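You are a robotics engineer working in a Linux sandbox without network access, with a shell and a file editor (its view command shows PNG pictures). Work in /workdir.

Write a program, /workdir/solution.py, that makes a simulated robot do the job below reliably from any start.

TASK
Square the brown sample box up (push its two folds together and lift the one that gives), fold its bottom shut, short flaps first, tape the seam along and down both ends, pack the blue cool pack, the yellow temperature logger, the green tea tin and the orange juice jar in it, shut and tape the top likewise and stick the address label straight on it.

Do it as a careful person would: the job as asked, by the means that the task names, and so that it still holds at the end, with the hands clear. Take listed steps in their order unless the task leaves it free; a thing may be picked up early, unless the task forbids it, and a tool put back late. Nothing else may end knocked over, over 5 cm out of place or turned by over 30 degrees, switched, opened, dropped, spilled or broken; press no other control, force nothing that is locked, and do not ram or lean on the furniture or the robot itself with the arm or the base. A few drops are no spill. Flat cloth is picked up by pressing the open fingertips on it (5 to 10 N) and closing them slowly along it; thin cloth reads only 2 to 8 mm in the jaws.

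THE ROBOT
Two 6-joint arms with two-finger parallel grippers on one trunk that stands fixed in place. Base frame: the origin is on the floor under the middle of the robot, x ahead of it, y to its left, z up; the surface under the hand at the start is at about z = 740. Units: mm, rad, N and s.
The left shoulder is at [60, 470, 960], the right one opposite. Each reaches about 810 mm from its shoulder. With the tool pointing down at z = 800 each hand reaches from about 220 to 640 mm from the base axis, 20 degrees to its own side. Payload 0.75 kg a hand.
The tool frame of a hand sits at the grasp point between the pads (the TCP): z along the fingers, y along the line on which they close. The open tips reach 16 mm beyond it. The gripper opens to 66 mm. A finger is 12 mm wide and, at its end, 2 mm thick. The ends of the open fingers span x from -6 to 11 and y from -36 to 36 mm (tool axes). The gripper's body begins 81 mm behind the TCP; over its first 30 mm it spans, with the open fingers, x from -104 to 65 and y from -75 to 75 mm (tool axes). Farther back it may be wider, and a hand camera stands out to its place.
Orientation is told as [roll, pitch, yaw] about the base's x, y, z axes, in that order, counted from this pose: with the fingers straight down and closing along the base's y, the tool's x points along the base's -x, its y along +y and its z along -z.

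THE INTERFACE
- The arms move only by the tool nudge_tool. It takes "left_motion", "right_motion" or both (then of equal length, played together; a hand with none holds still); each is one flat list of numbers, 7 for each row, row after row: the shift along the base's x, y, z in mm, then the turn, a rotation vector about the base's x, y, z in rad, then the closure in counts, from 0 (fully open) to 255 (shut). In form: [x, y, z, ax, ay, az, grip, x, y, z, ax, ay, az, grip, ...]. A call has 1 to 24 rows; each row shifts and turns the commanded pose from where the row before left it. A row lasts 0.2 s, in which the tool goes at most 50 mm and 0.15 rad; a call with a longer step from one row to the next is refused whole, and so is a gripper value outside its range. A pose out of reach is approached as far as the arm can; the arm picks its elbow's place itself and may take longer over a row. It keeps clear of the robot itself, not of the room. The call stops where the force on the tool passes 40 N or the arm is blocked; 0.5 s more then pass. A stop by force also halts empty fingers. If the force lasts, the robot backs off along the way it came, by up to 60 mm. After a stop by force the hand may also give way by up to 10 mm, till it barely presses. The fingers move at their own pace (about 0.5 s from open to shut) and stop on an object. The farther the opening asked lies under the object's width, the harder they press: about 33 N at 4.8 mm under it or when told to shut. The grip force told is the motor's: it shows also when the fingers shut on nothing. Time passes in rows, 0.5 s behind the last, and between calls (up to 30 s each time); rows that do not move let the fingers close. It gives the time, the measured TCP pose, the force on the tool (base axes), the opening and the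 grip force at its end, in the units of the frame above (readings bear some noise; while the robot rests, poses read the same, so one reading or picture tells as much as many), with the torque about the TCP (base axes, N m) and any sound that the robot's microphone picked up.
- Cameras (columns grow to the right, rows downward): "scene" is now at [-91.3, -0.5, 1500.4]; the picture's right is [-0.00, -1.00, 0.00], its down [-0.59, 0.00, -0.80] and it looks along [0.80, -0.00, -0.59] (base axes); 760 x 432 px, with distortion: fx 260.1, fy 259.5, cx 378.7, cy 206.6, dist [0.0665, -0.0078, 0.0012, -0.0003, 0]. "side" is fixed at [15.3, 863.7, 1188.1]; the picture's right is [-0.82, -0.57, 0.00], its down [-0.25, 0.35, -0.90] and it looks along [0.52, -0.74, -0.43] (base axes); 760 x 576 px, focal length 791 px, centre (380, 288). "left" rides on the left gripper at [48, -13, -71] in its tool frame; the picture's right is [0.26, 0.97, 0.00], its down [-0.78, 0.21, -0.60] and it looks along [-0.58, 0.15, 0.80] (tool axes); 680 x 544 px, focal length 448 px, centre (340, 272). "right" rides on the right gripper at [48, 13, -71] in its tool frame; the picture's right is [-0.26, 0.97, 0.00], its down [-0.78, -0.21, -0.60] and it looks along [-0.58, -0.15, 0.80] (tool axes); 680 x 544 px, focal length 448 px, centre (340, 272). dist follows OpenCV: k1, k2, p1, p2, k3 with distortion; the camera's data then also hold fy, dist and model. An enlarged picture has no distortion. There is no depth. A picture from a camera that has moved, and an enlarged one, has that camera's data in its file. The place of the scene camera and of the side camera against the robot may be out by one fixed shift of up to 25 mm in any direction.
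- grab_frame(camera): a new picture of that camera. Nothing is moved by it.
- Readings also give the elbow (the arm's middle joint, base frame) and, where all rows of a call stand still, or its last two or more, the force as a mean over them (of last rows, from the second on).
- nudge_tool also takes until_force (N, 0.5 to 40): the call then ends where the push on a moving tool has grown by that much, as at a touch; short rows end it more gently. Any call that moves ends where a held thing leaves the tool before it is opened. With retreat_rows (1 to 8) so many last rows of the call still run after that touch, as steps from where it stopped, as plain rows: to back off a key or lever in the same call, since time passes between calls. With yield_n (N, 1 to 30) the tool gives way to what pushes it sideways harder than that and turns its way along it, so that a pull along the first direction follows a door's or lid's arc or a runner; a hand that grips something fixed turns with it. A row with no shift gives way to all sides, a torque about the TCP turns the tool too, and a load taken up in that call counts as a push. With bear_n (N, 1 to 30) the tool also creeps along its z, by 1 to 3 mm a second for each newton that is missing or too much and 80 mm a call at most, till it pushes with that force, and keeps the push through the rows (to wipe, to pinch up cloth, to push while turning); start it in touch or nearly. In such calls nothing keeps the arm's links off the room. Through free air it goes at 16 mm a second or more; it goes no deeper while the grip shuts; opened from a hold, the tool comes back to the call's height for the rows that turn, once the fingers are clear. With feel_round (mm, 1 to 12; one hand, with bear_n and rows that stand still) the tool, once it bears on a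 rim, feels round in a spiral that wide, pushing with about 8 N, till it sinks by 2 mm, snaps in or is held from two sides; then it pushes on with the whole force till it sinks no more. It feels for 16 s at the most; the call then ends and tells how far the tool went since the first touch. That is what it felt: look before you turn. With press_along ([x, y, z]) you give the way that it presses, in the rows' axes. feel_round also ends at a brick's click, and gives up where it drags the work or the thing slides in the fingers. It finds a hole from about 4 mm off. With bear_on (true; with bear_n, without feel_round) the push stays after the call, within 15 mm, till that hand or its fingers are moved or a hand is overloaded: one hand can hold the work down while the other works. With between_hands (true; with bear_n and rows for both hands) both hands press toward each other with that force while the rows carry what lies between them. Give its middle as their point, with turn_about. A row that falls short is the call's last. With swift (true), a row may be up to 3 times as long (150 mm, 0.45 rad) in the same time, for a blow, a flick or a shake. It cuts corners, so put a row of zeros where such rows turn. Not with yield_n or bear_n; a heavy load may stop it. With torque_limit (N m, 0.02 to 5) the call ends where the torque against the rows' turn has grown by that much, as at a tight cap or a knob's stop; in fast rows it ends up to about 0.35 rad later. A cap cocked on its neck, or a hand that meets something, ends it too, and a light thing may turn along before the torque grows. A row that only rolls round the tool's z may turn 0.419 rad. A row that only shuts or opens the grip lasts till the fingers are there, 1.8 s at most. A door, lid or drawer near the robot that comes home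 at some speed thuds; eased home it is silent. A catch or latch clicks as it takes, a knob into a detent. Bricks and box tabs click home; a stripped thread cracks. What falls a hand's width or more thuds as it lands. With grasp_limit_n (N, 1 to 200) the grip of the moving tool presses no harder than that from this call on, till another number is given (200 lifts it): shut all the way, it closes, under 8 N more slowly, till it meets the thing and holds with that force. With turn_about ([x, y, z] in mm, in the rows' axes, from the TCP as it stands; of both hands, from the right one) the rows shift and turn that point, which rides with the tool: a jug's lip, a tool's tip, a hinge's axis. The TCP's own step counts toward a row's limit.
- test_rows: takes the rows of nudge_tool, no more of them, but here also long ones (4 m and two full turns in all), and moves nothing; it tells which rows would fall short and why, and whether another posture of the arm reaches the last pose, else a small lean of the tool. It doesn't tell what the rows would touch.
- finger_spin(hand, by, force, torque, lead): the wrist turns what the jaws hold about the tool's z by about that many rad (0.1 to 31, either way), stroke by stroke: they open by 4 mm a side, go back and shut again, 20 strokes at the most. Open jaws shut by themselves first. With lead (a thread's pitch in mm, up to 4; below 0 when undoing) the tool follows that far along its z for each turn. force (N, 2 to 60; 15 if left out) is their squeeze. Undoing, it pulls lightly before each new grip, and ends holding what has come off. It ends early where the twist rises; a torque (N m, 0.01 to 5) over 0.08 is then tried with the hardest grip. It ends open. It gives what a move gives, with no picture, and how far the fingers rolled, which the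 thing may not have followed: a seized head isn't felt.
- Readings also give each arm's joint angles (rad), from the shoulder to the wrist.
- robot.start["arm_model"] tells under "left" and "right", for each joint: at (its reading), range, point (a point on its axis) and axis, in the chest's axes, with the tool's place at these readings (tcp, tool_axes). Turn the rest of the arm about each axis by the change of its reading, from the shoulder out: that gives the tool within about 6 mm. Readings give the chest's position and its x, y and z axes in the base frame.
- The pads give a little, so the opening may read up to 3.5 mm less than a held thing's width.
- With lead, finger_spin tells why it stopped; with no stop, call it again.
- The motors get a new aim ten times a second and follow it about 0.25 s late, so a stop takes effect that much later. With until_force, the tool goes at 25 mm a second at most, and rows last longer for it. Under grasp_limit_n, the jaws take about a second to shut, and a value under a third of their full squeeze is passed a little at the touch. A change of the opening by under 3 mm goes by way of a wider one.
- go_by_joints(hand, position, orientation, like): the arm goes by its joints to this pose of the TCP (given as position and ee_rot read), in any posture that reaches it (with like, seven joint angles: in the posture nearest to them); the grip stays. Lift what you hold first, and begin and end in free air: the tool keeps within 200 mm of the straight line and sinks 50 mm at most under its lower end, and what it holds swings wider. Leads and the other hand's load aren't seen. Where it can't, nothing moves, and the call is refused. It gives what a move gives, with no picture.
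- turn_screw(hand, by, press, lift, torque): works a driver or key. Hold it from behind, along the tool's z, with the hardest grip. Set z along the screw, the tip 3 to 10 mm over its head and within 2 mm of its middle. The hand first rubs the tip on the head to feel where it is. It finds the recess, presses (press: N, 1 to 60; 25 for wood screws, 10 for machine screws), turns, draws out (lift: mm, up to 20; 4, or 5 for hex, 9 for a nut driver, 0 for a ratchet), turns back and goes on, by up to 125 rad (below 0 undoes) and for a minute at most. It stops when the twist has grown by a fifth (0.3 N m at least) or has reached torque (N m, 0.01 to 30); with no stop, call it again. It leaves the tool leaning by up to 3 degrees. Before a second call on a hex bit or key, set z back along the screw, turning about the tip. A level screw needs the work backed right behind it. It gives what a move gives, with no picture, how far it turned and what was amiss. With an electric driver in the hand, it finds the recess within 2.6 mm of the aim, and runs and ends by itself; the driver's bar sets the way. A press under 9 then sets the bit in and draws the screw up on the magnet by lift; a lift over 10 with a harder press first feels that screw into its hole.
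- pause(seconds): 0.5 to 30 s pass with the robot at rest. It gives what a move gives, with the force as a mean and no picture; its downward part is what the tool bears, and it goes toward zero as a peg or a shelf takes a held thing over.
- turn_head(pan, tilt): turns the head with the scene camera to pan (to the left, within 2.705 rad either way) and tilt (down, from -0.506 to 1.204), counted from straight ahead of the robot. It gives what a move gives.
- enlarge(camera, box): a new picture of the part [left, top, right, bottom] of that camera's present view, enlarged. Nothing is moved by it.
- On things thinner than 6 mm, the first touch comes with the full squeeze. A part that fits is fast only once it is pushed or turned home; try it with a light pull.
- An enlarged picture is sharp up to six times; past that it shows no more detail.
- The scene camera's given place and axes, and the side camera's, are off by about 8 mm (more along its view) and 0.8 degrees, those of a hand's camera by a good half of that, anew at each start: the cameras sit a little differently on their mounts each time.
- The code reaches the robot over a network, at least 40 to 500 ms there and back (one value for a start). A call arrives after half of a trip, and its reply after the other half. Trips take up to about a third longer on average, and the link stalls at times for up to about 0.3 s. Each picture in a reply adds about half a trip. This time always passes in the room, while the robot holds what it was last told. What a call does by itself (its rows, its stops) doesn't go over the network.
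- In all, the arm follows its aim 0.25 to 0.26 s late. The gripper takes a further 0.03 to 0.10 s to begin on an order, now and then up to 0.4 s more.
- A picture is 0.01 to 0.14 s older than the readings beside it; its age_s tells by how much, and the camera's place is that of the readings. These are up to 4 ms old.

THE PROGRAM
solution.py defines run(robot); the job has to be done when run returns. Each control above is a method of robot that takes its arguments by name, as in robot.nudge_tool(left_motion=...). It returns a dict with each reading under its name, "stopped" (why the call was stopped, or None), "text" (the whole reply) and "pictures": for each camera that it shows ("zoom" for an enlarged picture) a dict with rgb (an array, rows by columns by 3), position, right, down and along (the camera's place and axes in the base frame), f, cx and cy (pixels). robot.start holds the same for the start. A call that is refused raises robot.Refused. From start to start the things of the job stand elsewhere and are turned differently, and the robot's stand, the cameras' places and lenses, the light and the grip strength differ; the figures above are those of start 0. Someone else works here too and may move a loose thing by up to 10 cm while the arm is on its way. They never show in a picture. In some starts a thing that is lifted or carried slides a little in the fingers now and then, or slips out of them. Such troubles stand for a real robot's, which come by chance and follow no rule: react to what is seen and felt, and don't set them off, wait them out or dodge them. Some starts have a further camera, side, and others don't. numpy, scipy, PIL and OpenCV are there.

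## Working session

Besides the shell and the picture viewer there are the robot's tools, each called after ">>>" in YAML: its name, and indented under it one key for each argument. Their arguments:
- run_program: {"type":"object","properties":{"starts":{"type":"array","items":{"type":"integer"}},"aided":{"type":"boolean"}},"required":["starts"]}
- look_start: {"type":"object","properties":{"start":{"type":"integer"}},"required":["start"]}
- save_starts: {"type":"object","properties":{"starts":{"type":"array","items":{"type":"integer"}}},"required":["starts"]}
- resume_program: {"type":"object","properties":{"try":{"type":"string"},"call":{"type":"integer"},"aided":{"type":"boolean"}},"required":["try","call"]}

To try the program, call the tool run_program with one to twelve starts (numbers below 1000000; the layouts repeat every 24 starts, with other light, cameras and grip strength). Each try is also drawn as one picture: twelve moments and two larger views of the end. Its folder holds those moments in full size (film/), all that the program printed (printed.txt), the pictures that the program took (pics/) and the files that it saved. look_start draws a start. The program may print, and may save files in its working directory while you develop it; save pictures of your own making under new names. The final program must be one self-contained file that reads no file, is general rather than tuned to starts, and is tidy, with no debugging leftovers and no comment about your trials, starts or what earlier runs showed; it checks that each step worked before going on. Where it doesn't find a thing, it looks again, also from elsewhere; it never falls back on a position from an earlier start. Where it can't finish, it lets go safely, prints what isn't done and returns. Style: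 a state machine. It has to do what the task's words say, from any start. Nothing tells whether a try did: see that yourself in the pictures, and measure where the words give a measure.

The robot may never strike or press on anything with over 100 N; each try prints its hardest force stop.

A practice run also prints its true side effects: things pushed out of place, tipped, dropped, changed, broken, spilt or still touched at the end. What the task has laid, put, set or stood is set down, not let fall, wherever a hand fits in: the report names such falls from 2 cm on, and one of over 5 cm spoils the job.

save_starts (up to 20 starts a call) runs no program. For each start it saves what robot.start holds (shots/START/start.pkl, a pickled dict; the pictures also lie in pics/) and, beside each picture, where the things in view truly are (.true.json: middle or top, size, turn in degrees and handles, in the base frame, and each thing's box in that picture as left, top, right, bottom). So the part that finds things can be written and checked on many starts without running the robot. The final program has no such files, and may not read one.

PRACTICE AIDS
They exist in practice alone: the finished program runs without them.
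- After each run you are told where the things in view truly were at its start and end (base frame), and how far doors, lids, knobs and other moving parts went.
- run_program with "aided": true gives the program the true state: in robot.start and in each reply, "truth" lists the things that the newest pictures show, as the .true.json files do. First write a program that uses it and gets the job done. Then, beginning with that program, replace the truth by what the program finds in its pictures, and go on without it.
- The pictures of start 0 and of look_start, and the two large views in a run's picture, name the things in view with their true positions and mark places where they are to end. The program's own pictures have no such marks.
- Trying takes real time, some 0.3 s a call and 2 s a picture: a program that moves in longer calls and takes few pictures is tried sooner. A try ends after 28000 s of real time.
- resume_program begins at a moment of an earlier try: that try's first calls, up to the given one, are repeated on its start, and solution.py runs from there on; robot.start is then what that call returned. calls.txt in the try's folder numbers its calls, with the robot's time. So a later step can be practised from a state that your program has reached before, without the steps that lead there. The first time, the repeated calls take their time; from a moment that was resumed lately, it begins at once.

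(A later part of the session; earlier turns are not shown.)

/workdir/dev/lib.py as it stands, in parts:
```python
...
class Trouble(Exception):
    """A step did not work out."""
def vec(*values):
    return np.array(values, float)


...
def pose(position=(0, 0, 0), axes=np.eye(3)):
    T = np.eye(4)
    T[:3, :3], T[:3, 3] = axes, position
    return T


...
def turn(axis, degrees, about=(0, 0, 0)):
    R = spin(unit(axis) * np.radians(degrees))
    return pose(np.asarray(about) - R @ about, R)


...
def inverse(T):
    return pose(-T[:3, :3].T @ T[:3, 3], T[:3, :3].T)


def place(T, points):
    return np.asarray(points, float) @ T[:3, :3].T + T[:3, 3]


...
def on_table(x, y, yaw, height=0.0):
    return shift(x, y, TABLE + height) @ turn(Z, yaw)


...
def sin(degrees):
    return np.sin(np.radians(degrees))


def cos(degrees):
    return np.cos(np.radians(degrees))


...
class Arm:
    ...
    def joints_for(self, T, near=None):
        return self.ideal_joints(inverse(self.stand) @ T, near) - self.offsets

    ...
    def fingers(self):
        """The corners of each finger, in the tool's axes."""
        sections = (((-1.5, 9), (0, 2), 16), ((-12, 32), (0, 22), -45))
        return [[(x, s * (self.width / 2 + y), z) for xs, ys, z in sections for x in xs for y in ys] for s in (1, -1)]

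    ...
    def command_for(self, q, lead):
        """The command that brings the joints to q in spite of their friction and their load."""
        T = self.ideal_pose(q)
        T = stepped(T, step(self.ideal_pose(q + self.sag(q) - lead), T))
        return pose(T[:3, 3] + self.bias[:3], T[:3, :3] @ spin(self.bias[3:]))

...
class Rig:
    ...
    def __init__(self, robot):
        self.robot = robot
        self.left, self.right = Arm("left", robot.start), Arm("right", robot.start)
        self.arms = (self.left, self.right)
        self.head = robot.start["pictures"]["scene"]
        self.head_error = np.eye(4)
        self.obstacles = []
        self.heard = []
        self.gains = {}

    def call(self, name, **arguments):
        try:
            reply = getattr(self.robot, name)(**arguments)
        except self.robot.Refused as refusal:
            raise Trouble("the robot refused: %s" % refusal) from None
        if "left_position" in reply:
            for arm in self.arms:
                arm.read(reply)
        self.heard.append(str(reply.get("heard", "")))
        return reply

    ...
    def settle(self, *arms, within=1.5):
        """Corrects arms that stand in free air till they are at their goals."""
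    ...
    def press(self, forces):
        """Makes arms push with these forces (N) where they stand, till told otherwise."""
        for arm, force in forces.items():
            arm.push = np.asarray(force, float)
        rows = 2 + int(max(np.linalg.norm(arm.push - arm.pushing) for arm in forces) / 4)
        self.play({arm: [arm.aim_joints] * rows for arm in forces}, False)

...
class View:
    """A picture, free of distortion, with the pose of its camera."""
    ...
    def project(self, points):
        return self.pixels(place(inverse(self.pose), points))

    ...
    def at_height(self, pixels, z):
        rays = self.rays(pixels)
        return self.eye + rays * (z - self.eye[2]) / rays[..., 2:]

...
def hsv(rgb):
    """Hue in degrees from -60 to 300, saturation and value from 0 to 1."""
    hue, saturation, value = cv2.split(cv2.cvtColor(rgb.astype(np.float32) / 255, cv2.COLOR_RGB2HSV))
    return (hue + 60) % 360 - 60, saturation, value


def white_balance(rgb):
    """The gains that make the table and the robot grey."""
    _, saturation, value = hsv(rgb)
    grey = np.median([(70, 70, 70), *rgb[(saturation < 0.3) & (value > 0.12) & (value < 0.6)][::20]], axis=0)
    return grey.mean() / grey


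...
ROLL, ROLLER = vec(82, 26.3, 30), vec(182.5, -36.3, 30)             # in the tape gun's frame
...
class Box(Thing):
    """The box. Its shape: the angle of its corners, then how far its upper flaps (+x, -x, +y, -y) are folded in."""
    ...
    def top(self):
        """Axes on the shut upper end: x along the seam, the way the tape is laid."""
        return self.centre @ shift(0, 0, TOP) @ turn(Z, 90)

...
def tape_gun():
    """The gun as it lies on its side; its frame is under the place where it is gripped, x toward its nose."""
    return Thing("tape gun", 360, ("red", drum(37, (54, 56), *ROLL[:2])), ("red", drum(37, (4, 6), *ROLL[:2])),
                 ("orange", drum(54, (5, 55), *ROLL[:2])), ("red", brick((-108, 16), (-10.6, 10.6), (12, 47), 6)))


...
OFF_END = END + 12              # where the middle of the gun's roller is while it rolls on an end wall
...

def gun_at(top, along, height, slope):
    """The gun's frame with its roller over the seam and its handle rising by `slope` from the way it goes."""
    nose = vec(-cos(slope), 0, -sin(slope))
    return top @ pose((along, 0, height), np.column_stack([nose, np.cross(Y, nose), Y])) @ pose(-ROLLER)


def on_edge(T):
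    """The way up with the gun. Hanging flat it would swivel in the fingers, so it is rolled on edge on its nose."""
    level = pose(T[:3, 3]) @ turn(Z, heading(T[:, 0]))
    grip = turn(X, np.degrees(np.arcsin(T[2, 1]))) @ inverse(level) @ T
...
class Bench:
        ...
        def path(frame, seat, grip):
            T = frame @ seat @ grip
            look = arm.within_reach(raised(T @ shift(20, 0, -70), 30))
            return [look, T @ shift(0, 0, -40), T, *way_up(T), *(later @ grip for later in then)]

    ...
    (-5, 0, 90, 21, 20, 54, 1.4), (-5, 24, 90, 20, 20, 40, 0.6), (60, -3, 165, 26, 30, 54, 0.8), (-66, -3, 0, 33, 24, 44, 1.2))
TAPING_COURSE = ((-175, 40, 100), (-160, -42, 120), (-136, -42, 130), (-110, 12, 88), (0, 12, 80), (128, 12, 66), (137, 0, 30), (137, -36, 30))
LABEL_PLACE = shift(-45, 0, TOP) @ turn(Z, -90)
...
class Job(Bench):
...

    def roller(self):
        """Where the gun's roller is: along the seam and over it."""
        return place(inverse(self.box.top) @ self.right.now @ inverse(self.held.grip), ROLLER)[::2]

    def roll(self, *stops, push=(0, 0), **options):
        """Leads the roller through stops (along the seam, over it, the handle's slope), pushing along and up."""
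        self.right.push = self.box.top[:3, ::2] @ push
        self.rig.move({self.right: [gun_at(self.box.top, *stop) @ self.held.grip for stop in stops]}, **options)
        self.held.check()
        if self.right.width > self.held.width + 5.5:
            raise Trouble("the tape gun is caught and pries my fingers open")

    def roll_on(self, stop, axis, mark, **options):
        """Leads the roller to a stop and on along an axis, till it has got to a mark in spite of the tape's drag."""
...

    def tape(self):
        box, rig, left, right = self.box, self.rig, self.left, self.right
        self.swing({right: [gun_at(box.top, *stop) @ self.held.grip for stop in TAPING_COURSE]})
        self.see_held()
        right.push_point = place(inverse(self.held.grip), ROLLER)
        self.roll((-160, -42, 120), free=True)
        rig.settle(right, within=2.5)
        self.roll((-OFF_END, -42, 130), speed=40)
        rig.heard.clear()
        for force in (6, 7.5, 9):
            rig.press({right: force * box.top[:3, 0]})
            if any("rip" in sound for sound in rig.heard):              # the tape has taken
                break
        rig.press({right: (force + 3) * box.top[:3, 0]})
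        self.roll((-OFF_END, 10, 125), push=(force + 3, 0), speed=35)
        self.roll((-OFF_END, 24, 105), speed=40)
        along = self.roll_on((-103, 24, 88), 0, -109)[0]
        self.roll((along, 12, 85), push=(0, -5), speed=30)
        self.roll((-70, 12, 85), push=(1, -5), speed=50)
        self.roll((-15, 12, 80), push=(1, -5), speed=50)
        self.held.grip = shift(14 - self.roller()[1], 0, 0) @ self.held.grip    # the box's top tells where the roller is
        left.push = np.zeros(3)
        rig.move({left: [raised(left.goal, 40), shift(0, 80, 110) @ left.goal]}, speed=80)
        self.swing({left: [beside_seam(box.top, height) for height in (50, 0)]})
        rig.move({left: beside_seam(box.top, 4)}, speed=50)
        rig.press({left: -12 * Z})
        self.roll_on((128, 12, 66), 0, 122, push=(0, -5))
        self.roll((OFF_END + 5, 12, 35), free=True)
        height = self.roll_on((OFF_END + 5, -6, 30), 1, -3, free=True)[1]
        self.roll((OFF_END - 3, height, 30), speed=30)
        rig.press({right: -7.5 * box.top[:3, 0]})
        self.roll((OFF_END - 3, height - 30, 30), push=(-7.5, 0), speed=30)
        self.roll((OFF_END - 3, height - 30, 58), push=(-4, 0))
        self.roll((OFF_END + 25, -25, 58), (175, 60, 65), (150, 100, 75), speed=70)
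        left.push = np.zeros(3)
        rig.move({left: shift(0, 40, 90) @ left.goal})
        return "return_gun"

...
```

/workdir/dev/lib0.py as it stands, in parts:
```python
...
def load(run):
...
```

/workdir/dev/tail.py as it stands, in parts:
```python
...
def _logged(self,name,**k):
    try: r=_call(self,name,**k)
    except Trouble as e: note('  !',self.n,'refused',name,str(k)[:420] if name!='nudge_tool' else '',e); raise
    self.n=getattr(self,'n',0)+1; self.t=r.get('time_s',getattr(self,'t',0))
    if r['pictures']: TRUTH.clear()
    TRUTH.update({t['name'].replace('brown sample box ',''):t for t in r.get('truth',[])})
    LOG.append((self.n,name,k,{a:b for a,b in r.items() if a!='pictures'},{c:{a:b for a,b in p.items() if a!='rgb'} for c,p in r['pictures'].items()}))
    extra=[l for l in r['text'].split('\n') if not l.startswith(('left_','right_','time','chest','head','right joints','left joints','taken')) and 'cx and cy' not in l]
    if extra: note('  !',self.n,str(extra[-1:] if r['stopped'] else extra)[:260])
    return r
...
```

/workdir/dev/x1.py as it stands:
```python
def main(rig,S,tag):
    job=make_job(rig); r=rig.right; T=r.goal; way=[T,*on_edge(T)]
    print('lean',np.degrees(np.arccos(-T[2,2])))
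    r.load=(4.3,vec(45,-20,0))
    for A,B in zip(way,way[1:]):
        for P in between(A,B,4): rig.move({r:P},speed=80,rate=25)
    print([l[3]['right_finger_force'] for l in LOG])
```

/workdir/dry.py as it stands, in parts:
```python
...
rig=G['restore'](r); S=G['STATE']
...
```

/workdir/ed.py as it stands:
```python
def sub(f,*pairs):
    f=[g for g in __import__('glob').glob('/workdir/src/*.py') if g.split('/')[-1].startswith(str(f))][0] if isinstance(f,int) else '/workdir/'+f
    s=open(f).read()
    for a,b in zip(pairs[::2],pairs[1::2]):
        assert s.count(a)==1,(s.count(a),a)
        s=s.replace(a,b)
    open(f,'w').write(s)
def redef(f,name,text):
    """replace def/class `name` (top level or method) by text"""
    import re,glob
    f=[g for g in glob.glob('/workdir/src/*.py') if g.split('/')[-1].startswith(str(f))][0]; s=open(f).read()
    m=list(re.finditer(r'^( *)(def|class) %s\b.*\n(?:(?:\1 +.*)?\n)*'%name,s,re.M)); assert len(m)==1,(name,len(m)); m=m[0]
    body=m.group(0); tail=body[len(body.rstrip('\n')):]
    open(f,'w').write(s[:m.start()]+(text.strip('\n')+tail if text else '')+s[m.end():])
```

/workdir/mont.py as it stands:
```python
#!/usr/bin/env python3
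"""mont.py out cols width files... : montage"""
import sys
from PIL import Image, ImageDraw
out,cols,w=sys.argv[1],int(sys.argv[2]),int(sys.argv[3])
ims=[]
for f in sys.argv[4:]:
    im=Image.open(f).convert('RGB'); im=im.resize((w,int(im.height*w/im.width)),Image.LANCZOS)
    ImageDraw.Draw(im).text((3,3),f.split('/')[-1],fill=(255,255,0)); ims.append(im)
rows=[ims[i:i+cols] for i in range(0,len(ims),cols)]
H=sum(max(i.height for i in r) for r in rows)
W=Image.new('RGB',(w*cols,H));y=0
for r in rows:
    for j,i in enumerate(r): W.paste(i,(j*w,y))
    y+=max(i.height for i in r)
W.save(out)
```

>>> run_program:
  starts: [0]
  aided: true

```text
start 0: the program ran to its end; ended at 17 s after 14 calls; force stops 0; side effects: none; picture: runs/052_start0/film.png
truly, at the start (base frame, mm): brown sample box middle [489.0, 138.0, 742.0], turned -100.0 degrees; blue cool pack middle [582.0, 355.0, 752.0], turned 25.0 degrees; brown sample box inside top [445.0, 146.0, 828.0], turned -100.0 degrees; yellow temperature logger middle [520.0, 529.0, 750.0], turned -2.0 degrees; green tea tin middle [444.0, 345.0, 760.0], turned -58.0 degrees; orange juice jar middle [375.0, 510.0, 770.0], turned 165.0 degrees; address label middle [561.0, -421.0, 815.0], turned -66.0 degrees; brown sample box back bottom flap middle [367.0, -13.0, 752.0], turned to 0.0 degrees (shut 90.0, open 0.0); brown sample box right bottom flap middle [364.0, -48.0, 745.0], turned to -0.0 degrees (shut 90.0, open 0.0); brown sample box back wall middle [459.0, -29.0, 752.0], turned to 178.0 degrees (shut 90.0, open 0.0); brown sample box back top flap middle [551.0, -45.0, 752.0], turned to 0.0 degrees (shut 90.0, open 0.0); brown sample box front bottom flap middle [396.0,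 155.0, 742.0], turned to 0.0 degrees (shut 90.0, open 0.0); brown sample box left bottom flap middle [406.0, 189.0, 749.0], turned to 0.0 degrees (shut 90.0, open 0.0); brown sample box left wall middle [495.0, 173.0, 749.0], turned to 2.0 degrees (shut 90.0, open 0.0); brown sample box front top flap middle [581.0, 122.0, 742.0], turned to 0.0 degrees (shut 90.0, open 0.0); brown sample box left top flap middle [583.0, 157.0, 749.0], turned to 0.0 degrees (shut 90.0, open 0.0)
truly, at the end (base frame, mm): brown sample box middle [489.0, 138.0, 742.0], turned -100.0 degrees; blue cool pack middle [582.0, 355.0, 752.0], turned 25.0 degrees; brown sample box inside top [445.0, 146.0, 828.0], turned -100.0 degrees; yellow temperature logger middle [520.0, 529.0, 750.0], turned -2.0 degrees; green tea tin middle [444.0, 345.0, 760.0], turned -58.0 degrees; orange juice jar middle [375.0, 510.0, 770.0], turned 165.0 degrees; address label middle [561.0, -421.0, 815.0], turned -66.0 degrees; brown sample box front bottom flap middle [396.0, 155.0, 742.0], turned to 0.0 degrees (shut 90.0, open 0.0); brown sample box left bottom flap middle [406.0, 189.0, 749.0], turned to 0.0 degrees (shut 90.0, open 0.0); brown sample box back bottom flap middle [367.0, -13.0, 752.0], turned to 0.0 degrees (shut 90.0, open 0.0); brown sample box right bottom flap middle [364.0, -48.0, 745.0], turned to -0.0 degrees (shut 90.0, open 0.0); brown sample box left wall middle [495.0, 173.0, 749.0], turned to 2.0 degrees (shut 90.0, open 0.0); brown sample box back wall middle [459.0, -29.0, 752.0], turned to 178.0 degrees (shut 90.0, open 0.0)
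truly, parts that move: brown sample box back bottom flap turns from 90 (shut) to 0 (open) degrees: 0 at the start, 0 to 0 on the way, 0 at the end; brown sample box right bottom flap turns from 90 (shut) to 0 (open) degrees: -0 at the start, -0 to -0 on the way, -0 at the end; brown sample box back wall turns from 90 (shut) to 0 (open) degrees: 178 at the start, 178 to 178 on the way, 178 at the end; brown sample box back top flap turns from 90 (shut) to 0 (open) degrees: 0 at the start, 0 to 0 on the way, 0 at the end; brown sample box front bottom flap turns from 90 (shut) to 0 (open) degrees: 0 at the start, 0 to 0 on the way, 0 at the end; brown sample box left bottom flap turns from 90 (shut) to 0 (open) degrees: 0 at the start, 0 to 0 on the way, 0 at the end; brown sample box left wall turns from 90 (shut) to 0 (open) degrees: 2 at the start, 2 to 2 on the way, 2 at the end; brown sample box front top flap turns from 90 (shut) to 0 (open) degrees: 0 at the start, 0 to 0 on the way, 0 at the end
(366, -10) 0 15 cmd z 963.0 now 949.0 right hand would fall short: row 8, 9, 10, 11, 12, 13, 14, 15, 16, 17, 18, 19, 20, 21, 22 (row 8: the arm would meet the robot's body; short by 5.0 mm and 0.0 rad; no clear posture reaches the last pose from here)
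(366, -10) 10 15 cmd z 965.0 now 951.0 right hand would fall short: row 9, 10, 11, 12, 13, 14, 15, 16, 17, 18, 19, 20, 21, 22 (row 9: the arm would meet the robot's body; short by 5.0 mm and 0.0 rad; no clear posture reaches the last pose from here)
(396, -10) 0 15 cmd z 984.0 now 950.0 right hand would fall short: row 11, 12, 13, 14, 15, 16, 17, 18, 19, 20, 21, 22 (row 11: the arm would meet the robot's body; short by 5.0 mm and 0.0 rad; no clear posture reaches the last pose from here)
(396, -10) 0 5 cmd z 965.0 now 950.0 right hand would fall short: row 9, 10, 11, 12, 13, 14, 15, 16, 17, 18, 19, 20, 21, 22 (row 9: the arm would meet the robot's body; short by 6.0 mm and 0.0 rad; no clear posture reaches the last pose from here)
real 14 cpu 1
```

```bash
cd /workdir; ls runs/00[1-6]*/pics/ | grep -i zoom | head -20; ls runs/00[1-6]*/ | head -40
```

```text
002_zoom.json
002_zoom.png
003_zoom.json
003_zoom.png
004_zoom.json
004_zoom.png
005_zoom.json
005_zoom.png
006_zoom.json
006_zoom.png
007_zoom.json
007_zoom.png
005_zoom.json
005_zoom.png
005_zoom.json
005_zoom.png
005_zoom.json
005_zoom.png
004_zoom.json
004_zoom.png
runs/003_start0/:
calls.txt
film
film.png
pics
printed.txt
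solution.py

runs/004_start3/:
calls.txt
film
film.png
log.pkl
pics
printed.txt
solution.py

runs/005_start20/:
calls.txt
film
film.png
log.pkl
pics
printed.txt
solution.py

runs/005_start27/:
calls.txt
film
film.png
log.pkl
pics
printed.txt
solution.py

runs/005_start3/:
calls.txt
film
film.png
log.pkl
```

```bash
cd /workdir && python3 mont.py v/m.png 3 420 runs/003_start0/pics/00[2-7]_zoom.png
```

```text
(no output)
```

View /workdir/v/m.png

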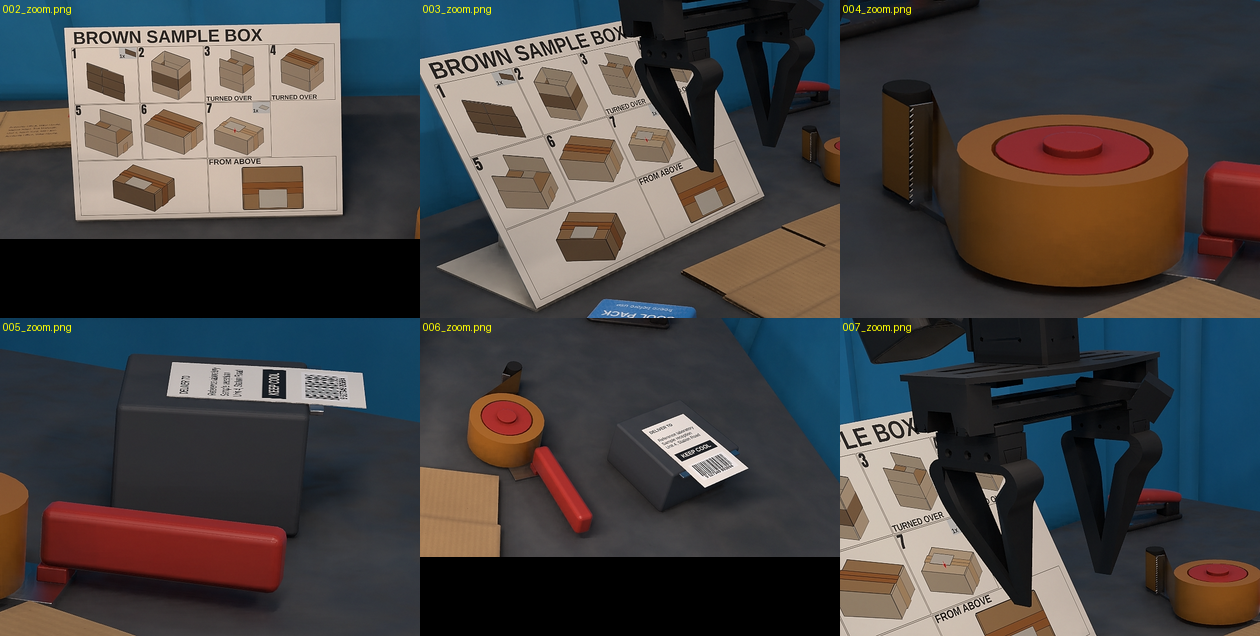

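```bash
cd /workdir && python3 - <<'P'
from ed import *
redef(55,'gun_at','''
def gun_at(top, along, height, slope):
    """The gun's frame with its roller over the seam and its handle rising by `slope` from the way it goes.

    Where the handle lies flat the gun is canted, which lifts the hand off the robot's plate.
    """
    nose, cant = vec(-cos(slope), 0, -sin(slope)), turn(X, np.interp(slope, (30, 60), (14, 0)), (0, 0, -22))
    return top @ cant @ pose((along, 0, height), np.column_stack([nose, np.cross(Y, nose), Y])) @ pose(-ROLLER)
''')
sub(60,'''TAPING_COURSE = ((-175, 40, 100), (-160, -42, 120), (-136, -42, 130), (-110, 12, 88), (0, 12, 80), (128, 12, 66), (137, 0, 30), (137, -36, 30))''',
'''TAPING_COURSE = ((-175, 40, 100), (-160, -40, 143), (-130, 4, 152), (-110, 12, 88), (0, 12, 80), (128, 12, 66), (137, 0, 0), (130, -38, 12))''',
'''        self.roll((-160, -42, 120), free=True)
        rig.settle(right, within=2.5)
        self.roll((-OFF_END, -42, 130), speed=40)
        rig.heard.clear()
        for force in (6, 7.5, 9):
            rig.press({right: force * box.top[:3, 0]})
            if any("rip" in sound for sound in rig.heard):              # the tape has taken
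                break
        rig.press({right: (force + 3) * box.top[:3, 0]})
        self.roll((-OFF_END, 10, 125), push=(force + 3, 0), speed=35)
''','''        self.roll((-160, -40, 143), free=True)
        rig.settle(right, within=2.5)
        self.roll_on_wall(-1, (-40, 143), (4, 152))
''',
'''        self.roll((OFF_END + 5, 12, 35), free=True)
        height = self.roll_on((OFF_END + 5, -6, 30), 1, -3, free=True)[1]
        self.roll((OFF_END - 3, height, 30), speed=30)
        rig.press({right: -7.5 * box.top[:3, 0]})
        self.roll((OFF_END - 3, height - 30, 30), push=(-7.5, 0), speed=30)
''','''        slope = self.flattest_slope()
        self.roll((OFF_END + 5, 12, slope - 10), free=True)
        height = self.roll_on((OFF_END + 5, -8, slope - 10), 1, -5, free=True)[1]
        self.roll_on_wall(1, (height, slope - 10), (height - 30, slope))
''',
'''    def tape(self):
''','''    def roll_on_wall(self, side, first, last):
        """Rolls tape on an end wall, from one height and slope to another. A steep handle would twist in the fingers."""
        self.roll((side * (OFF_END - 2), *first), speed=40)
        self.rig.press({self.right: -7 * side * self.box.top[:3, 0]})
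        self.roll((self.roller()[0] - 3 * side, *last), push=(-7 * side, 0), speed=40)

    def flattest_slope(self):
        """How flat the handle can lie at the near wall, where the robot keeps the hand off its plate."""
        def height_of_hand(slope):
            q = self.right.joints_for(gun_at(self.box.top, OFF_END, -40, slope) @ self.held.grip, self.right.aim_joints)
            return place(self.right.command_for(q, 0), -95 * Z)[2]

        return next((slope for slope in range(6, 30) if height_of_hand(slope) > 934), 30)

    def tape(self):
''')
sub(20,'''        self.heard = []
''','','''        self.heard.append(str(reply.get("heard", "")))
''','')
P
echo "STOP='stick_label'" > dev/x1.py; ./b dev/job.py dev/x1.py; ./dry.py 7 051:412 | tail -5
```

```text
snapshot at call 412
EXC too many troubles
ended in tape top call 421
dry ok 421 calls 19 s
```

>>> resume_program:
  try: "051_start7"
  call: 412
  aided: true

```text
start 7: the program ran to its end; ended at 1084 s after 98 calls; force stops 1, the hardest at 43 N; side effects: none; picture: runs/053_start7/film.png
truly, at the start (base frame, mm): brown sample box middle [414.0, 61.0, 742.0], turned -83.0 degrees; blue cool pack middle [502.0, 464.0, 752.0], turned -8.0 degrees; brown sample box inside top [369.0, 55.0, 828.0], turned -83.0 degrees; yellow temperature logger middle [430.0, 342.0, 750.0], turned 27.0 degrees; green tea tin middle [346.0, 442.0, 760.0], turned 80.0 degrees; orange juice jar middle [470.0, 251.0, 770.0], turned -173.0 degrees; address label middle [384.0, -498.0, 815.0], turned -83.0 degrees; brown sample box back bottom flap middle [341.0, -120.0, 752.0], turned to 0.0 degrees (shut 90.0, open 0.0); brown sample box front bottom flap middle [320.0, 49.0, 742.0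], turned to 0.0 degrees (shut 90.0, open 0.0); brown sample box left bottom flap middle [320.0, 84.0, 749.0], turned to 0.0 degrees (shut 90.0, open 0.0); brown sample box back wall middle [435.0, -108.0, 752.0], turned to 178.0 degrees (shut 90.0, open 0.0); brown sample box left wall middle [409.0, 95.0, 749.0], turned to 2.0 degrees (shut 90.0, open 0.0); brown sample box back top flap middle [528.0, -96.0, 752.0], turned to 0.0 degrees (shut 90.0, open 0.0); brown sample box front top flap middle [507.0, 72.0, 742.0], turned to 0.0 degrees (shut 90.0, open 0.0); brown sample box left top flap middle [498.0, 107.0, 749.0], turned to 0.0 degrees (shut 90.0, open 0.0); red tape gun middle [407.0, -305.0, 769.0], turned 2.0 degrees
truly, at the end (base frame, mm): brown sample box middle [415.0, 85.0, 792.0], turned -30.0 degrees; blue cool pack middle [371.0, 3.0, 759.0], turned -31.0 degrees; brown sample box inside top [372.0, 10.0, 748.0], turned -30.0 degrees; yellow temperature logger middle [373.0, 0.0, 781.0], turned 147.0 degrees; green tea tin middle [402.0, 59.0, 763.0], turned -110.0 degrees; orange juice jar middle [340.0, -43.0, 774.0], turned 57.0 degrees; address label middle [384.0, -498.0, 815.0], turned -83.0 degrees; label feeder middle [410.0, -495.0, 777.0], turned -83.0 degrees; red tape gun middle [528.0, -258.0, 769.0], turned -50.0 degrees
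truly, parts that move: brown sample box back bottom flap turns from 90 (shut) to 0 (open) degrees: 0 at the start, 0 to 90.4 on the way, 90 at the end; brown sample box front bottom flap turns from 90 (shut) to 0 (open) degrees: 0 at the start, 0 to 90.4 on the way, 90 at the end; brown sample box left bottom flap turns from 90 (shut) to 0 (open) degrees: 0 at the start, 0 to 159 on the way, 89.8 at the end; brown sample box back wall turns from 90 (shut) to 0 (open) degrees: 178 at the start, 45 to 178 on the way, 90.6 at the end; brown sample box left wall turns from 90 (shut) to 0 (open) degrees: 2 at the start, 2 to 135 on the way, 89.4 at the end; brown sample box back top flap turns from 90 (shut) to 0 (open) degrees: 0 at the start, -70.7 to 90.4 on the way, 90.2 at the end; brown sample box front top flap turns from 90 (shut) to 0 (open) degrees: 0 at the start, -68.6 to 90.4 on the way, 90.3 at the end; brown sample box left top flap turns from 90 (shut) to 0 (open) degrees: 0 at the start, 0 to 158.9 on the way, 90.5 at the end
Trouble in tape: the tape gun is caught and pries my fingers open
Trouble in return_gun: the arm was stopped: stopped in row 1 (right hand): the held thing left the tool; the commanded pose is now the measured one
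EXC too many troubles
ended in check_tape top call 510
real 237 cpu 5
```

```bash
cd /workdir; f(){ sed -E 's/\.( |\])/\1/g; s/ +/ /g; s/\[ /[/g'; }; ./gf 053_7; grep -v "roll \|heard: rip\|press" runs/053_start7/notes.txt | f | cut -c1-150 | head -40
```

```text
429 cmd 7.0 est 6.6 (2.9 mm/N) F 12.6 twist 7 slope 136 read -132 -46 true -138 -70 w 23.3 rip
430 cmd 7.0 est 6.2 (2.6 mm/N) F 4.4 twist 14 slope 138 read -127 -11 true -138 -56 w 25.5 rip
481 cmd 7.0 est 5.9 (2.9 mm/N) F 12.2 twist 6 slope 138 read -130 -45 true -139 -63 w 22.9 rip, snap, rip
482 cmd 7.0 est 6.0 (2.6 mm/N) F 4.4 twist 13 slope 139 read -125 -10 true -139 -49 w 24.9 rip, snap, rip
497 cmd 7.0 est 6.2 (2.7 mm/N) F 9.6 twist -6 slope 17 read 131 -12 true 139 -24 w 22.4 rip
498 cmd 7.0 est 4.2 (3.0 mm/N) F 10.4 twist -11 slope 30 read 120 -43 true 139 -67 w 24.0 rip, snap, rip
== take_gun top call 412 t 856 cpu 1
 413 see tape gun q 0.88 [366.8 -324.8] 1.2 no truth
 ! 414 ['stops so far: 1, the hardest at 43 N']
 ! 415 ['stops so far: 1, the hardest at 43 N']
 ! 416 ['stops so far: 1, the hardest at 43 N']
 417 see tape gun q 0.72 [368.3 -324.9] 1.0 true off [0.5 0.4 0 ] [1 -0.1 0 ] tilt 0
 ! 418 ['stops so far: 1, the hardest at 43 N']
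 ! 419 ['stops so far: 1, the hardest at 43 N']
 ! 420 ['stops so far: 1, the hardest at 43 N']
 ! 421 ['stops so far: 1, the hardest at 43 N']
 ! 422 ['stops so far: 1, the hardest at 43 N']
== tape top call 422 t 880 cpu 2
 ! 423 ['stops so far: 1, the hardest at 43 N']
 424 held tape gun q 0.49 [-2 0 2.5 0 5.9 -0 ] w 21.6 true off [-0.2 0.1 -1.7] [0.1 2.7 -2.5] tilt 96
 ! 425 ['stops so far: 1, the hardest at 43 N']
 ! 426 ['stops so far: 1, the hardest at 43 N']
 ! 427 ['stops so far: 1, the hardest at 43 N']
 ! 428 ['stops so far: 1, the hardest at 43 N']
 ! 431 ['stops so far: 1, the hardest at 43 N']
 ! 432 ['heard: snap, rip', 'stops so far: 1, the hardest at 43 N']
 ! 433 ['stops so far: 1, the hardest at 43 N']
 ! 434 ['stops so far: 1, the hardest at 43 N']
 ! 438 ['stops so far: 1, the hardest at 43 N']
 ! 439 ['heard: snap', 'stops so far: 1, the hardest at 43 N']
 ! 440 ['stops so far: 1, the hardest at 43 N']
 ! 441 ['stops so far: 1, the hardest at 43 N']
 ! 442 ['stops so far: 1, the hardest at 43 N']
 ! 443 ['stops so far: 1, the hardest at 43 N']
 ! 444 ['stops so far: 1, the hardest at 43 N']
 ! 445 ['stops so far: 1, the hardest at 43 N']
 ! 446 ['stops so far: 1, the hardest at 43 N']
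 ! 447 ['stops so far: 1, the hardest at 43 N']
 ! 448 ['stops so far: 1, the hardest at 43 N']
 ! 449 ['stops so far: 1, the hardest at 43 N']
 ! 450 ['stops so far: 1, the hardest at 43 N']
 ! 451 ['stops so far: 1, the hardest at 43 N']
== hold_shut top call 451 t 949 cpu 3
 ! 452 ['stops so far: 1, the hardest at 43 N']
 ! 453 ['stops so far: 1, the hardest at 43 N']
 ! 454 ['stops so far: 1, the hardest at 43 N']
```

```bash
cd /workdir && sed -i "s/'left joints','taken'))/'left joints','taken','stops so far'))/" dev/tail.py; cat > f <<'E'
#!/bin/bash
grep -v "^ *! [0-9]* \['stops so far" | sed -E 's/\.( |\])/\1/g; s/ +/ /g; s/\[ /[/g; s/ \]/]/g' | cut -c1-${1:-150}
E
chmod +x f; ./gp 053_7 425 438 | ./f; echo;  ./gp 053_7 480 505 | ./f; sed -n '/== return_gun/,$p' runs/053_start7/notes.txt | ./f
```

```text
425 grip [-2 29] pitch -6 yaw -0 tilt 90 read [-162 -3 -33] true [-158 -4 -36] w 21.5 
426 grip [-2 29] pitch -6 yaw -0 tilt 90 read [-161 -0 -38] true [-157 -3 -42] w 21.5 
427 grip [-2 29] pitch -6 yaw -0 tilt 90 read [-161 0 -41] true [-156 -3 -43] w 21.5 
428 grip [-2 29] pitch -5 yaw 1 tilt 90 read [-143 0 -47] true [-140 -0 -53] w 21.5 
429 grip [-3 29] pitch -6 yaw 7 tilt 90 read [-132 -1 -46] true [-138 -1 -70] w 23.3 rip
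430 grip [-5 29] pitch -6 yaw 14 tilt 90 read [-127 0 -11] true [-138 -2 -56] w 25.5 rip
431 grip [-7 28] pitch -8 yaw 1 tilt 91 read [-134 -0 18] true [-134 -7 7] w 21.9 
432 grip [-7 28] pitch -8 yaw 3 tilt 92 read [-114 -0 23] true [-127 -7 12] w 22.4 snap, rip
433 grip [-8 28] pitch -7 yaw 5 tilt 93 read [-107 -1 25] true [-126 -7 12] w 22.8 
434 grip [-7 28] pitch -8 yaw 8 tilt 90 read [-107 7 -8] true [-135 1 -19] w 23.4 
435 grip [-9 28] pitch -8 yaw 15 tilt 89 read [-82 8 -15] true [-136 2 -24] w 25.7 rip
436 grip [-13 28] pitch -8 yaw 26 tilt 86 read [-44 10 -16] true [-135 7 -7] w 31.7 rip
437 grip [-14 27] pitch -5 yaw -4 tilt 89 read [-14 1 82] true [-4 4 66] w 22.3 rip
438 grip [-15 27] pitch -5 yaw -4 tilt 90 read [-14 -0 85] true [-6 3 68] w 22.3 

480 grip [2 31] pitch -4 yaw 0 tilt 90 read [-139 -0 -47] true [-139 -0 -48] w 21.6 
481 grip [1 31] pitch -4 yaw 6 tilt 90 read [-130 -0 -45] true [-139 -1 -63] w 22.9 rip, snap, rip
482 grip [0 31] pitch -5 yaw 13 tilt 90 read [-125 -0 -10] true [-139 -2 -49] w 24.9 rip, snap, rip
483 grip [-2 30] pitch -5 yaw 0 tilt 90 read [-135 1 17] true [-136 -2 12] w 21.6 
484 grip [-1 30] pitch -5 yaw 0 tilt 90 read [-100 0 19] true [-102 -0 15] w 21.6 
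485 grip [-1 30] pitch -3 yaw -1 tilt 91 read [-102 -5 18] true [-101 -2 14] w 21.6 snap, rip
486 grip [-1 30] pitch -3 yaw -1 tilt 90 read [-66 -3 18] true [-65 3 14] w 21.6 rip
487 grip [-1 30] pitch -3 yaw -1 tilt 90 read [-12 -4 17] true [-10 2 14] w 21.6 rip, rip
488 grip [-1 30] pitch -3 yaw -0 tilt 90 read [-11 -4 14] true [-11 2 14] w 21.6 
489 grip [-1 30] pitch -3 yaw -1 tilt 90 read [-10 -3 14] true [-9 3 14] w 21.6 
490 grip [-1 30] pitch -3 yaw -1 tilt 90 read [-9 -3 14] true [-9 3 14] w 21.6 
491 grip [-1 30] pitch -3 yaw -1 tilt 90 read [-9 -2 14] true [-8 4 14] w 21.6 
493 grip [1 30] pitch -3 yaw 3 tilt 89 read [125 -0 9] true [114 4 14] w 22.4 rip, rip
494 grip [-1 29] pitch -3 yaw -1 tilt 77 read [146 -7 6] true [146 -2 7] w 21.8 
495 grip [-1 30] pitch -3 yaw -1 tilt 76 read [143 -2 -10] true [143 3 -9] w 21.8 
496 grip [-1 29] pitch -3 yaw -1 tilt 76 read [138 -4 -12] true [139 2 -10] w 21.8 
497 grip [-0 30] pitch -4 yaw -6 tilt 76 read [131 -6 -12] true [139 -2 -24] w 22.4 rip
498 grip [-1 30] pitch -5 yaw -11 tilt 76 read [120 2 -43] true [139 6 -67] w 24.0 rip, snap, rip
499 grip [-0 30] pitch -5 yaw -10 tilt 90 read [119 -2 -42] true [148 -4 -51] w 24.0 
500 grip [-4 29] pitch -7 yaw -2 tilt 92 read [147 0 92] true [151 -7 89] w 21.9 snap
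501 grip [-4 30] pitch -7 yaw -2 tilt 92 read [147 0 92] true [152 -6 89] w 21.9 
502 grip [-3 30] pitch -7 yaw -3 tilt 92 read [147 1 92] true [153 -6 90] w 21.9 
503 grip [-53 203] pitch 20 yaw -1 tilt 1 read [-339 226 -3] true [-395 182 -145] w 0.0 
504 grip [-50 202] pitch 20 yaw -1 tilt 0 read [-339 227 -6] true [-393 184 -145] w 0.0 
== return_gun top call 502 t 1060 cpu 5
 ! 504 ['stopped in row 1 (right hand): the held thing left the tool; the commanded pose is now the measured one']
```

```bash
cd /workdir
cat > dev/a51.py <<'E'
import sys; sys.path.insert(0,'/workdir/dev')
from lib import *
import pickle
o=[]
for s in range(24):
    p=pickle.load(open(f'/workdir/shots/{s}/start.pkl','rb'))['pictures']['scene']; v=View(p,white_balance(p['rgb']))
    h,sa,va=hsv(v.rgb); m=np.uint8((sa<0.3)&(va>0.55*np.percentile(va,99.5))); m=cv2.morphologyEx(m,cv2.MORPH_CLOSE,np.ones((3,3)))
    n,lab,st,c=cv2.connectedComponentsWithStats(m); best=None
    for i in range(1,n):
        ys,xs=np.nonzero(lab==i); low=ys>ys.max()-7; P=v.at_height(np.c_[xs[low],ys[low]].astype(float),740)
        if 520<P[:,0].min()<900 and abs(P[:,1].mean())<350 and st[i,4]>500 and (best is None or st[i,4]>best[0]): best=(st[i,4],int(P[:,0].min()),int(P[:,1].min()),int(P[:,1].max()))
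    o.append((s,)+(best[1:] if best else ()))
print(o)
E
python3 dev/a51.py
```

```text
[(0, 711, 18, 399), (1, 635, 106, 201), (2, 724, -21, 173), (3, 687, 151, 294), (4, 625, 53, 177), (5, 708, 116, 312), (6, 811, 1, 124), (7, 653, -309, -152), (8, 705, 49, 117), (9, 611, 112, 222), (10, 741, 12, 190), (11, 781, -134, 290), (12, 567, 204, 281), (13, 749, 1, 240), (14, 662, 127, 232), (15, 791, 110, 226), (16, 795, -295, 151), (17, 670, 84, 184), (18, 701, 24, 155), (19, 624, 199, 361), (20, 685, 79, 144), (21, 676, 132, 185), (22, 708, -236, 184), (23, 646, -23, 118)]
```

```bash
cd /workdir && cat > dev/a52.py <<'E'
import sys; sys.path.insert(0,'/workdir/dev')
from lib import *
import pickle
b=Box(); b.stage='top'; b.shape=vec(90,90,90,90,90); b.frame=on_table(376,-10,58); g=tape_gun(); ims=[]
for s in range(24):
    p=pickle.load(open(f'/workdir/shots/{s}/start.pkl','rb'))['pictures']['scene']; v=View(p,white_balance(p['rgb'])); im=np.ascontiguousarray(v.rgb.copy())
    for part in g.solids[2:]:
        P=place(gun_at(b.top,-150,-20,155),part); P[:,2]=740; cv2.polylines(im,[cv2.convexHull(np.int32(v.project(P)))],True,(0,255,0),1)
    ims.append(im[125:235,300:500])
cv2.imwrite('v/m.png',np.vstack([np.hstack(ims[i:i+6]) for i in range(0,24,6)])[...,::-1])
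E
python3 dev/a52.py
```

```text
(no output)
```

View /workdir/v/m.png

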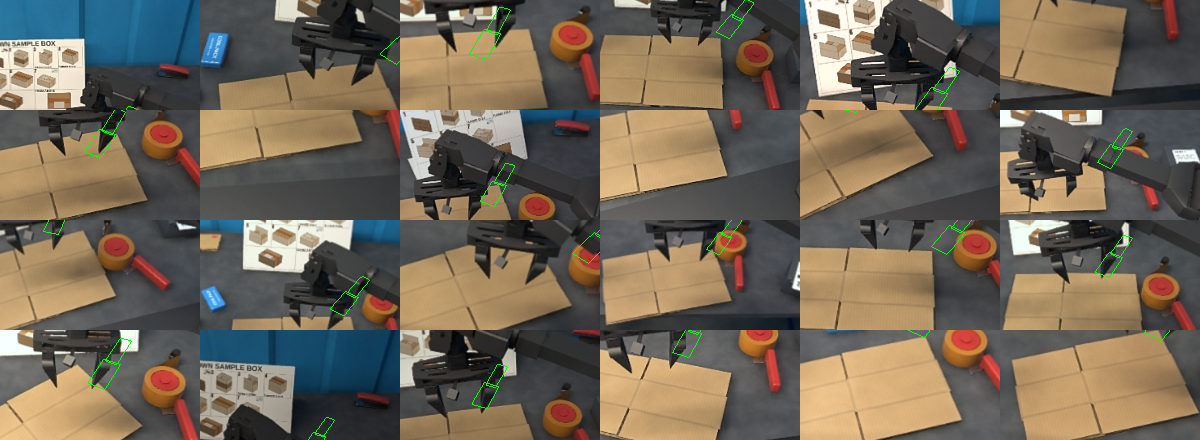

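```bash
cd /workdir && python3 - <<'P'
from ed import *
redef(60,'roller','''
    def roller(self):
        """Where the gun's roller is: along the seam and over it. As its nose is held back, the gun pries the jaws apart."""
        grip, pried = self.held.grip, self.right.width - self.held.width
        twisted = turn(Z, np.interp(pried, (0.3, 0.7, 1.5, 4), (0, 4, 7, 14)), grip[:3, 3])
        return place(inverse(self.box.top) @ self.right.now @ inverse(grip) @ twisted, ROLLER)[::2]
''')
redef(60,'roll_on','''
    def roll_on(self, stop, way, mark, **options):
        """Leads the roller to a stop and on along a way, till it has got to a mark in spite of what holds it back."""
        stop = np.array(stop, float)
        for _ in range(5):
            self.roll(stop, speed=40, **options)
            short = (mark - self.roller()) @ way
            if short < 0:
                return stop
            stop[:2] += vec(*way) * (short + 3)
        raise Trouble("the tape gun is caught")
''')
redef(60,'roll_on_wall','')
sub(60,'''(-160, -40, 143), (-130, 4, 152)''','''(-160, -36, 148), (-130, 4, 158)''',
'''        self.roll((-160, -40, 143), free=True)
        rig.settle(right, within=2.5)
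        self.roll_on_wall(-1, (-40, 143), (4, 152))
        self.roll((-OFF_END, 24, 105), speed=40)
        along = self.roll_on((-103, 24, 88), 0, -109)[0]
''','''        self.roll((-160, -36, 148), free=True)
        rig.settle(right, within=2.5)
        self.held.width = right.width
        self.roll((-OFF_END, -36, 148), speed=40)
        rig.press({right: 7 * box.top[:3, 0]})
        height = self.roll_on((3 - OFF_END, 0, 158), (0, 1), -12, push=(7, 0))[1]
        self.roll((-OFF_END, max(height, 28), 140), (-OFF_END, 28, 105), speed=50)
        along = self.roll_on((-103, 28, 88), (1, 0), -111)[0]
''',
'''self.roll_on((128, 12, 66), 0, 122, push=(0, -5))''','''self.roll_on((128, 12, 66), (1, 0), 113, push=(0, -5))''',
'''        height = self.roll_on((OFF_END + 5, -8, slope - 10), 1, -5, free=True)[1]
        self.roll_on_wall(1, (height, slope - 10), (height - 30, slope))
        self.roll((OFF_END - 3, height - 30, 58), push=(-4, 0))
''','''        height = self.roll_on((OFF_END + 5, -6, slope - 10), (0, -1), -3, free=True)[1]
        self.roll((OFF_END - 1, height, slope - 10), speed=30)
        rig.press({right: -7 * box.top[:3, 0]})
        self.roll((OFF_END - 5, height - 30, slope), push=(-7, 0), speed=40)
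        self.roll((OFF_END - 3, height - 30, 58), push=(-4, 0))
''','gun_at(self.box.top, OFF_END, -40, slope)','gun_at(self.box.top, OFF_END, -38, slope)')
P
cat > dev/x1.py <<'E'
STOP='stick_label'
def start_hook(job): job.troubles.clear()
E
./b dev/job.py dev/x1.py; ./dry.py 7 051:412 | tail -5
```

```text
snapshot at call 412
ended in stick_label top call 467
dry ok 467 calls 120 s
```

>>> resume_program:
  try: "051_start7"
  call: 412
  aided: true

```text
start 7: the program ran to its end; ended at 997 s after 70 calls; force stops 1, the hardest at 40 N; side effects: parcel gun is still touched; picture: runs/054_start7/film.png
truly, at the start (base frame, mm): brown sample box middle [414.0, 61.0, 742.0], turned -83.0 degrees; blue cool pack middle [502.0, 464.0, 752.0], turned -8.0 degrees; brown sample box inside top [369.0, 55.0, 828.0], turned -83.0 degrees; yellow temperature logger middle [430.0, 342.0, 750.0], turned 27.0 degrees; green tea tin middle [346.0, 442.0, 760.0], turned 80.0 degrees; orange juice jar middle [470.0, 251.0, 770.0], turned -173.0 degrees; address label middle [384.0, -498.0, 815.0], turned -83.0 degrees; brown sample box back bottom flap middle [341.0, -120.0, 752.0], turned to 0.0 degrees (shut 90.0, open 0.0); brown sample box front bottom flap middle [320.0, 49.0, 742.0], turned to 0.0 degrees (shut 90.0, open 0.0); brown sample box left bottom flap middle [320.0, 84.0, 749.0], turned to 0.0 degrees (shut 90.0, open 0.0); brown sample box back wall middle [435.0, -108.0, 752.0], turned to 178.0 degrees (shut 90.0, open 0.0); brown sample box left wall middle [409.0, 95.0, 749.0], turned to 2.0 degrees (shut 90.0, open 0.0); brown sample box back top flap middle [528.0, -96.0, 752.0], turned to 0.0 degrees (shut 90.0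, open 0.0); brown sample box front top flap middle [507.0, 72.0, 742.0], turned to 0.0 degrees (shut 90.0, open 0.0); brown sample box left top flap middle [498.0, 107.0, 749.0], turned to 0.0 degrees (shut 90.0, open 0.0); red tape gun middle [407.0, -305.0, 769.0], turned 2.0 degrees
truly, at the end (base frame, mm): brown sample box middle [472.0, 272.0, 792.0], turned -12.0 degrees; blue cool pack middle [454.0, 181.0, 759.0], turned -12.0 degrees; brown sample box inside top [454.0, 187.0, 748.0], turned -12.0 degrees; yellow temperature logger middle [457.0, 178.0, 781.0], turned 165.0 degrees; green tea tin middle [466.0, 243.0, 763.0], turned -91.0 degrees; address label middle [384.0, -498.0, 815.0], turned -83.0 degrees; red tape gun middle [258.0, -505.0, 1020.0], turned 179.0 degrees; label feeder middle [410.0, -495.0, 777.0], turned -83.0 degrees; brown sample box front top flap middle [466.0, 244.0, 875.0], turned to 41.7 degrees (shut 90.0, open 0.0); brown sample box left top flap middle [377.0, 203.0, 841.0], turned to 87.2 degrees (shut 90.0, open 0.0); brown sample box left wall middle [335.0, 212.0, 792.0], turned to 89.4 degrees (shut 90.0, open 0.0); brown sample box back top flap middle [444.0, 135.0, 869.0], turned to 53.3 degrees (shut 90.0, open 0.0)
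truly, parts that move: brown sample box back bottom flap turns from 90 (shut) to 0 (open) degrees: 0 at the start, 0 to 0 on the way, 0 at the end; brown sample box front bottom flap turns from 90 (shut) to 0 (open) degrees: 0 at the start, 0 to 90.1 on the way, 90 at the end; brown sample box left bottom flap turns from 90 (shut) to 0 (open) degrees: 0 at the start, 0 to 89.7 on the way, 89.7 at the end; brown sample box back wall turns from 90 (shut) to 0 (open) degrees: 178 at the start, 90.6 to 178 on the way, 90.6 at the end; brown sample box left wall turns from 90 (shut) to 0 (open) degrees: 2 at the start, 2 to 89.4 on the way, 89.4 at the end; brown sample box back top flap turns from 90 (shut) to 0 (open) degrees: 0 at the start, 0 to 90.3 on the way, 53.3 at the end; brown sample box front top flap turns from 90 (shut) to 0 (open) degrees: 0 at the start, 0 to 90.3 on the way, 41.7 at the end; brown sample box left top flap turns from 90 (shut) to 0 (open) degrees: 0 at the start, 0 to 90.1 on the way, 87.2 at the end
Trouble in tape: the tape gun is caught and pries my fingers open
Trouble in hold_shut: the arm was stopped: stopped in row 5 (right hand): the arm was blocked; the commanded pose is now the measured one
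Trouble in take_gun: I cannot find the tape gun
EXC too many troubles
ended in hold_shut top call 482
real 156 cpu 5
```

```bash
cd /workdir; ./gf 054_7; grep " M " runs/054_start7/notes.txt;  ./gp 054_7 431 456 | ./f
```

```text
430 cmd 7.0 est 10.4 (2.7 mm/N) F 15.5 twist 11 slope 138 read -145 -27 true -139 -73 w 24.1 
431 cmd 7.0 est 7.4 (2.5 mm/N) F 1.5 twist 21 slope 135 read -134 -3 true -141 -80 w 28.0 
  M 454 held shut [3.17, -2.47, -1.39]
431 grip [-14 30] pitch -8 yaw 21 tilt 91 read [-134 -1 -3] true [-141 10 -80] w 28.0 
432 grip [-14 30] pitch -8 yaw 19 tilt 87 read [-145 6 9] true [-141 24 -60] w 27.6 
433 grip [-13 30] pitch -8 yaw 18 tilt 87 read [-146 6 9] true [-140 23 -58] w 27.2 
434 grip [-15 30] pitch -8 yaw 15 tilt 90 read [-169 -3 18] true [-162 8 -42] w 25.9 
435 grip [-15 30] pitch -8 yaw 15 tilt 90 read [-165 30 17] true [-162 9 -40] w 25.9 
437 grip [-14 30] pitch -8 yaw 15 tilt 90 read [-166 29 18] true [-163 6 -40] w 25.9 
438 grip [-14 29] pitch -10 yaw 1 tilt 84 read [-154 45 -18] true [-136 15 -33] w 22.3 
439 grip [-14 29] pitch -10 yaw 1 tilt 84 read [-154 45 -17] true [-135 17 -32] w 22.3 
440 grip [-15 30] pitch -9 yaw -6 tilt 80 read [-234 20 -43] true [-220 -15 -42] w 22.9 snap
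441 grip [-16 29] pitch -12 yaw 0 tilt 81 read [-237 22 100] true [-231 -16 78] w 21.9 
442 grip [-17 29] pitch -13 yaw 0 tilt 81 read [-237 22 101] true [-232 -17 79] w 21.9 
443 grip [-16 29] pitch -13 yaw -0 tilt 81 read [-237 22 103] true [-233 -18 81] w 21.9 
444 grip [-17 29] pitch -12 yaw 0 tilt 92 read [-364 71 148] true [-384 37 126] w 21.9 
446 grip [-22 23] pitch -56 yaw 8 tilt 57 read [-25 516 223] true [-91 514 56] w 21.9 
447 grip [-23 22] pitch -56 yaw 8 tilt 57 read [-25 516 223] true [-90 515 56] w 21.9 
448 grip [-22 22] pitch -57 yaw 7 tilt 56 read [-25 517 224] true [-88 513 56] w 21.9 
450 grip [-23 22] pitch -56 yaw 7 tilt 56 read [-24 518 224] true [-86 514 57] w 21.9 
452 grip [-22 22] pitch -57 yaw 7 tilt 56 read [-28 517 225] true [-91 513 57] w 21.9 
453 grip [-22 22] pitch -57 yaw 7 tilt 56 read [-28 517 225] true [-91 513 57] w 21.9 
454 grip [-22 22] pitch -57 yaw 7 tilt 56 read [-28 517 225] true [-91 513 57] w 21.9 
456 grip [-23 22] pitch -57 yaw 7 tilt 56 read [-32 517 225] true [-97 513 56] w 21.9 
```

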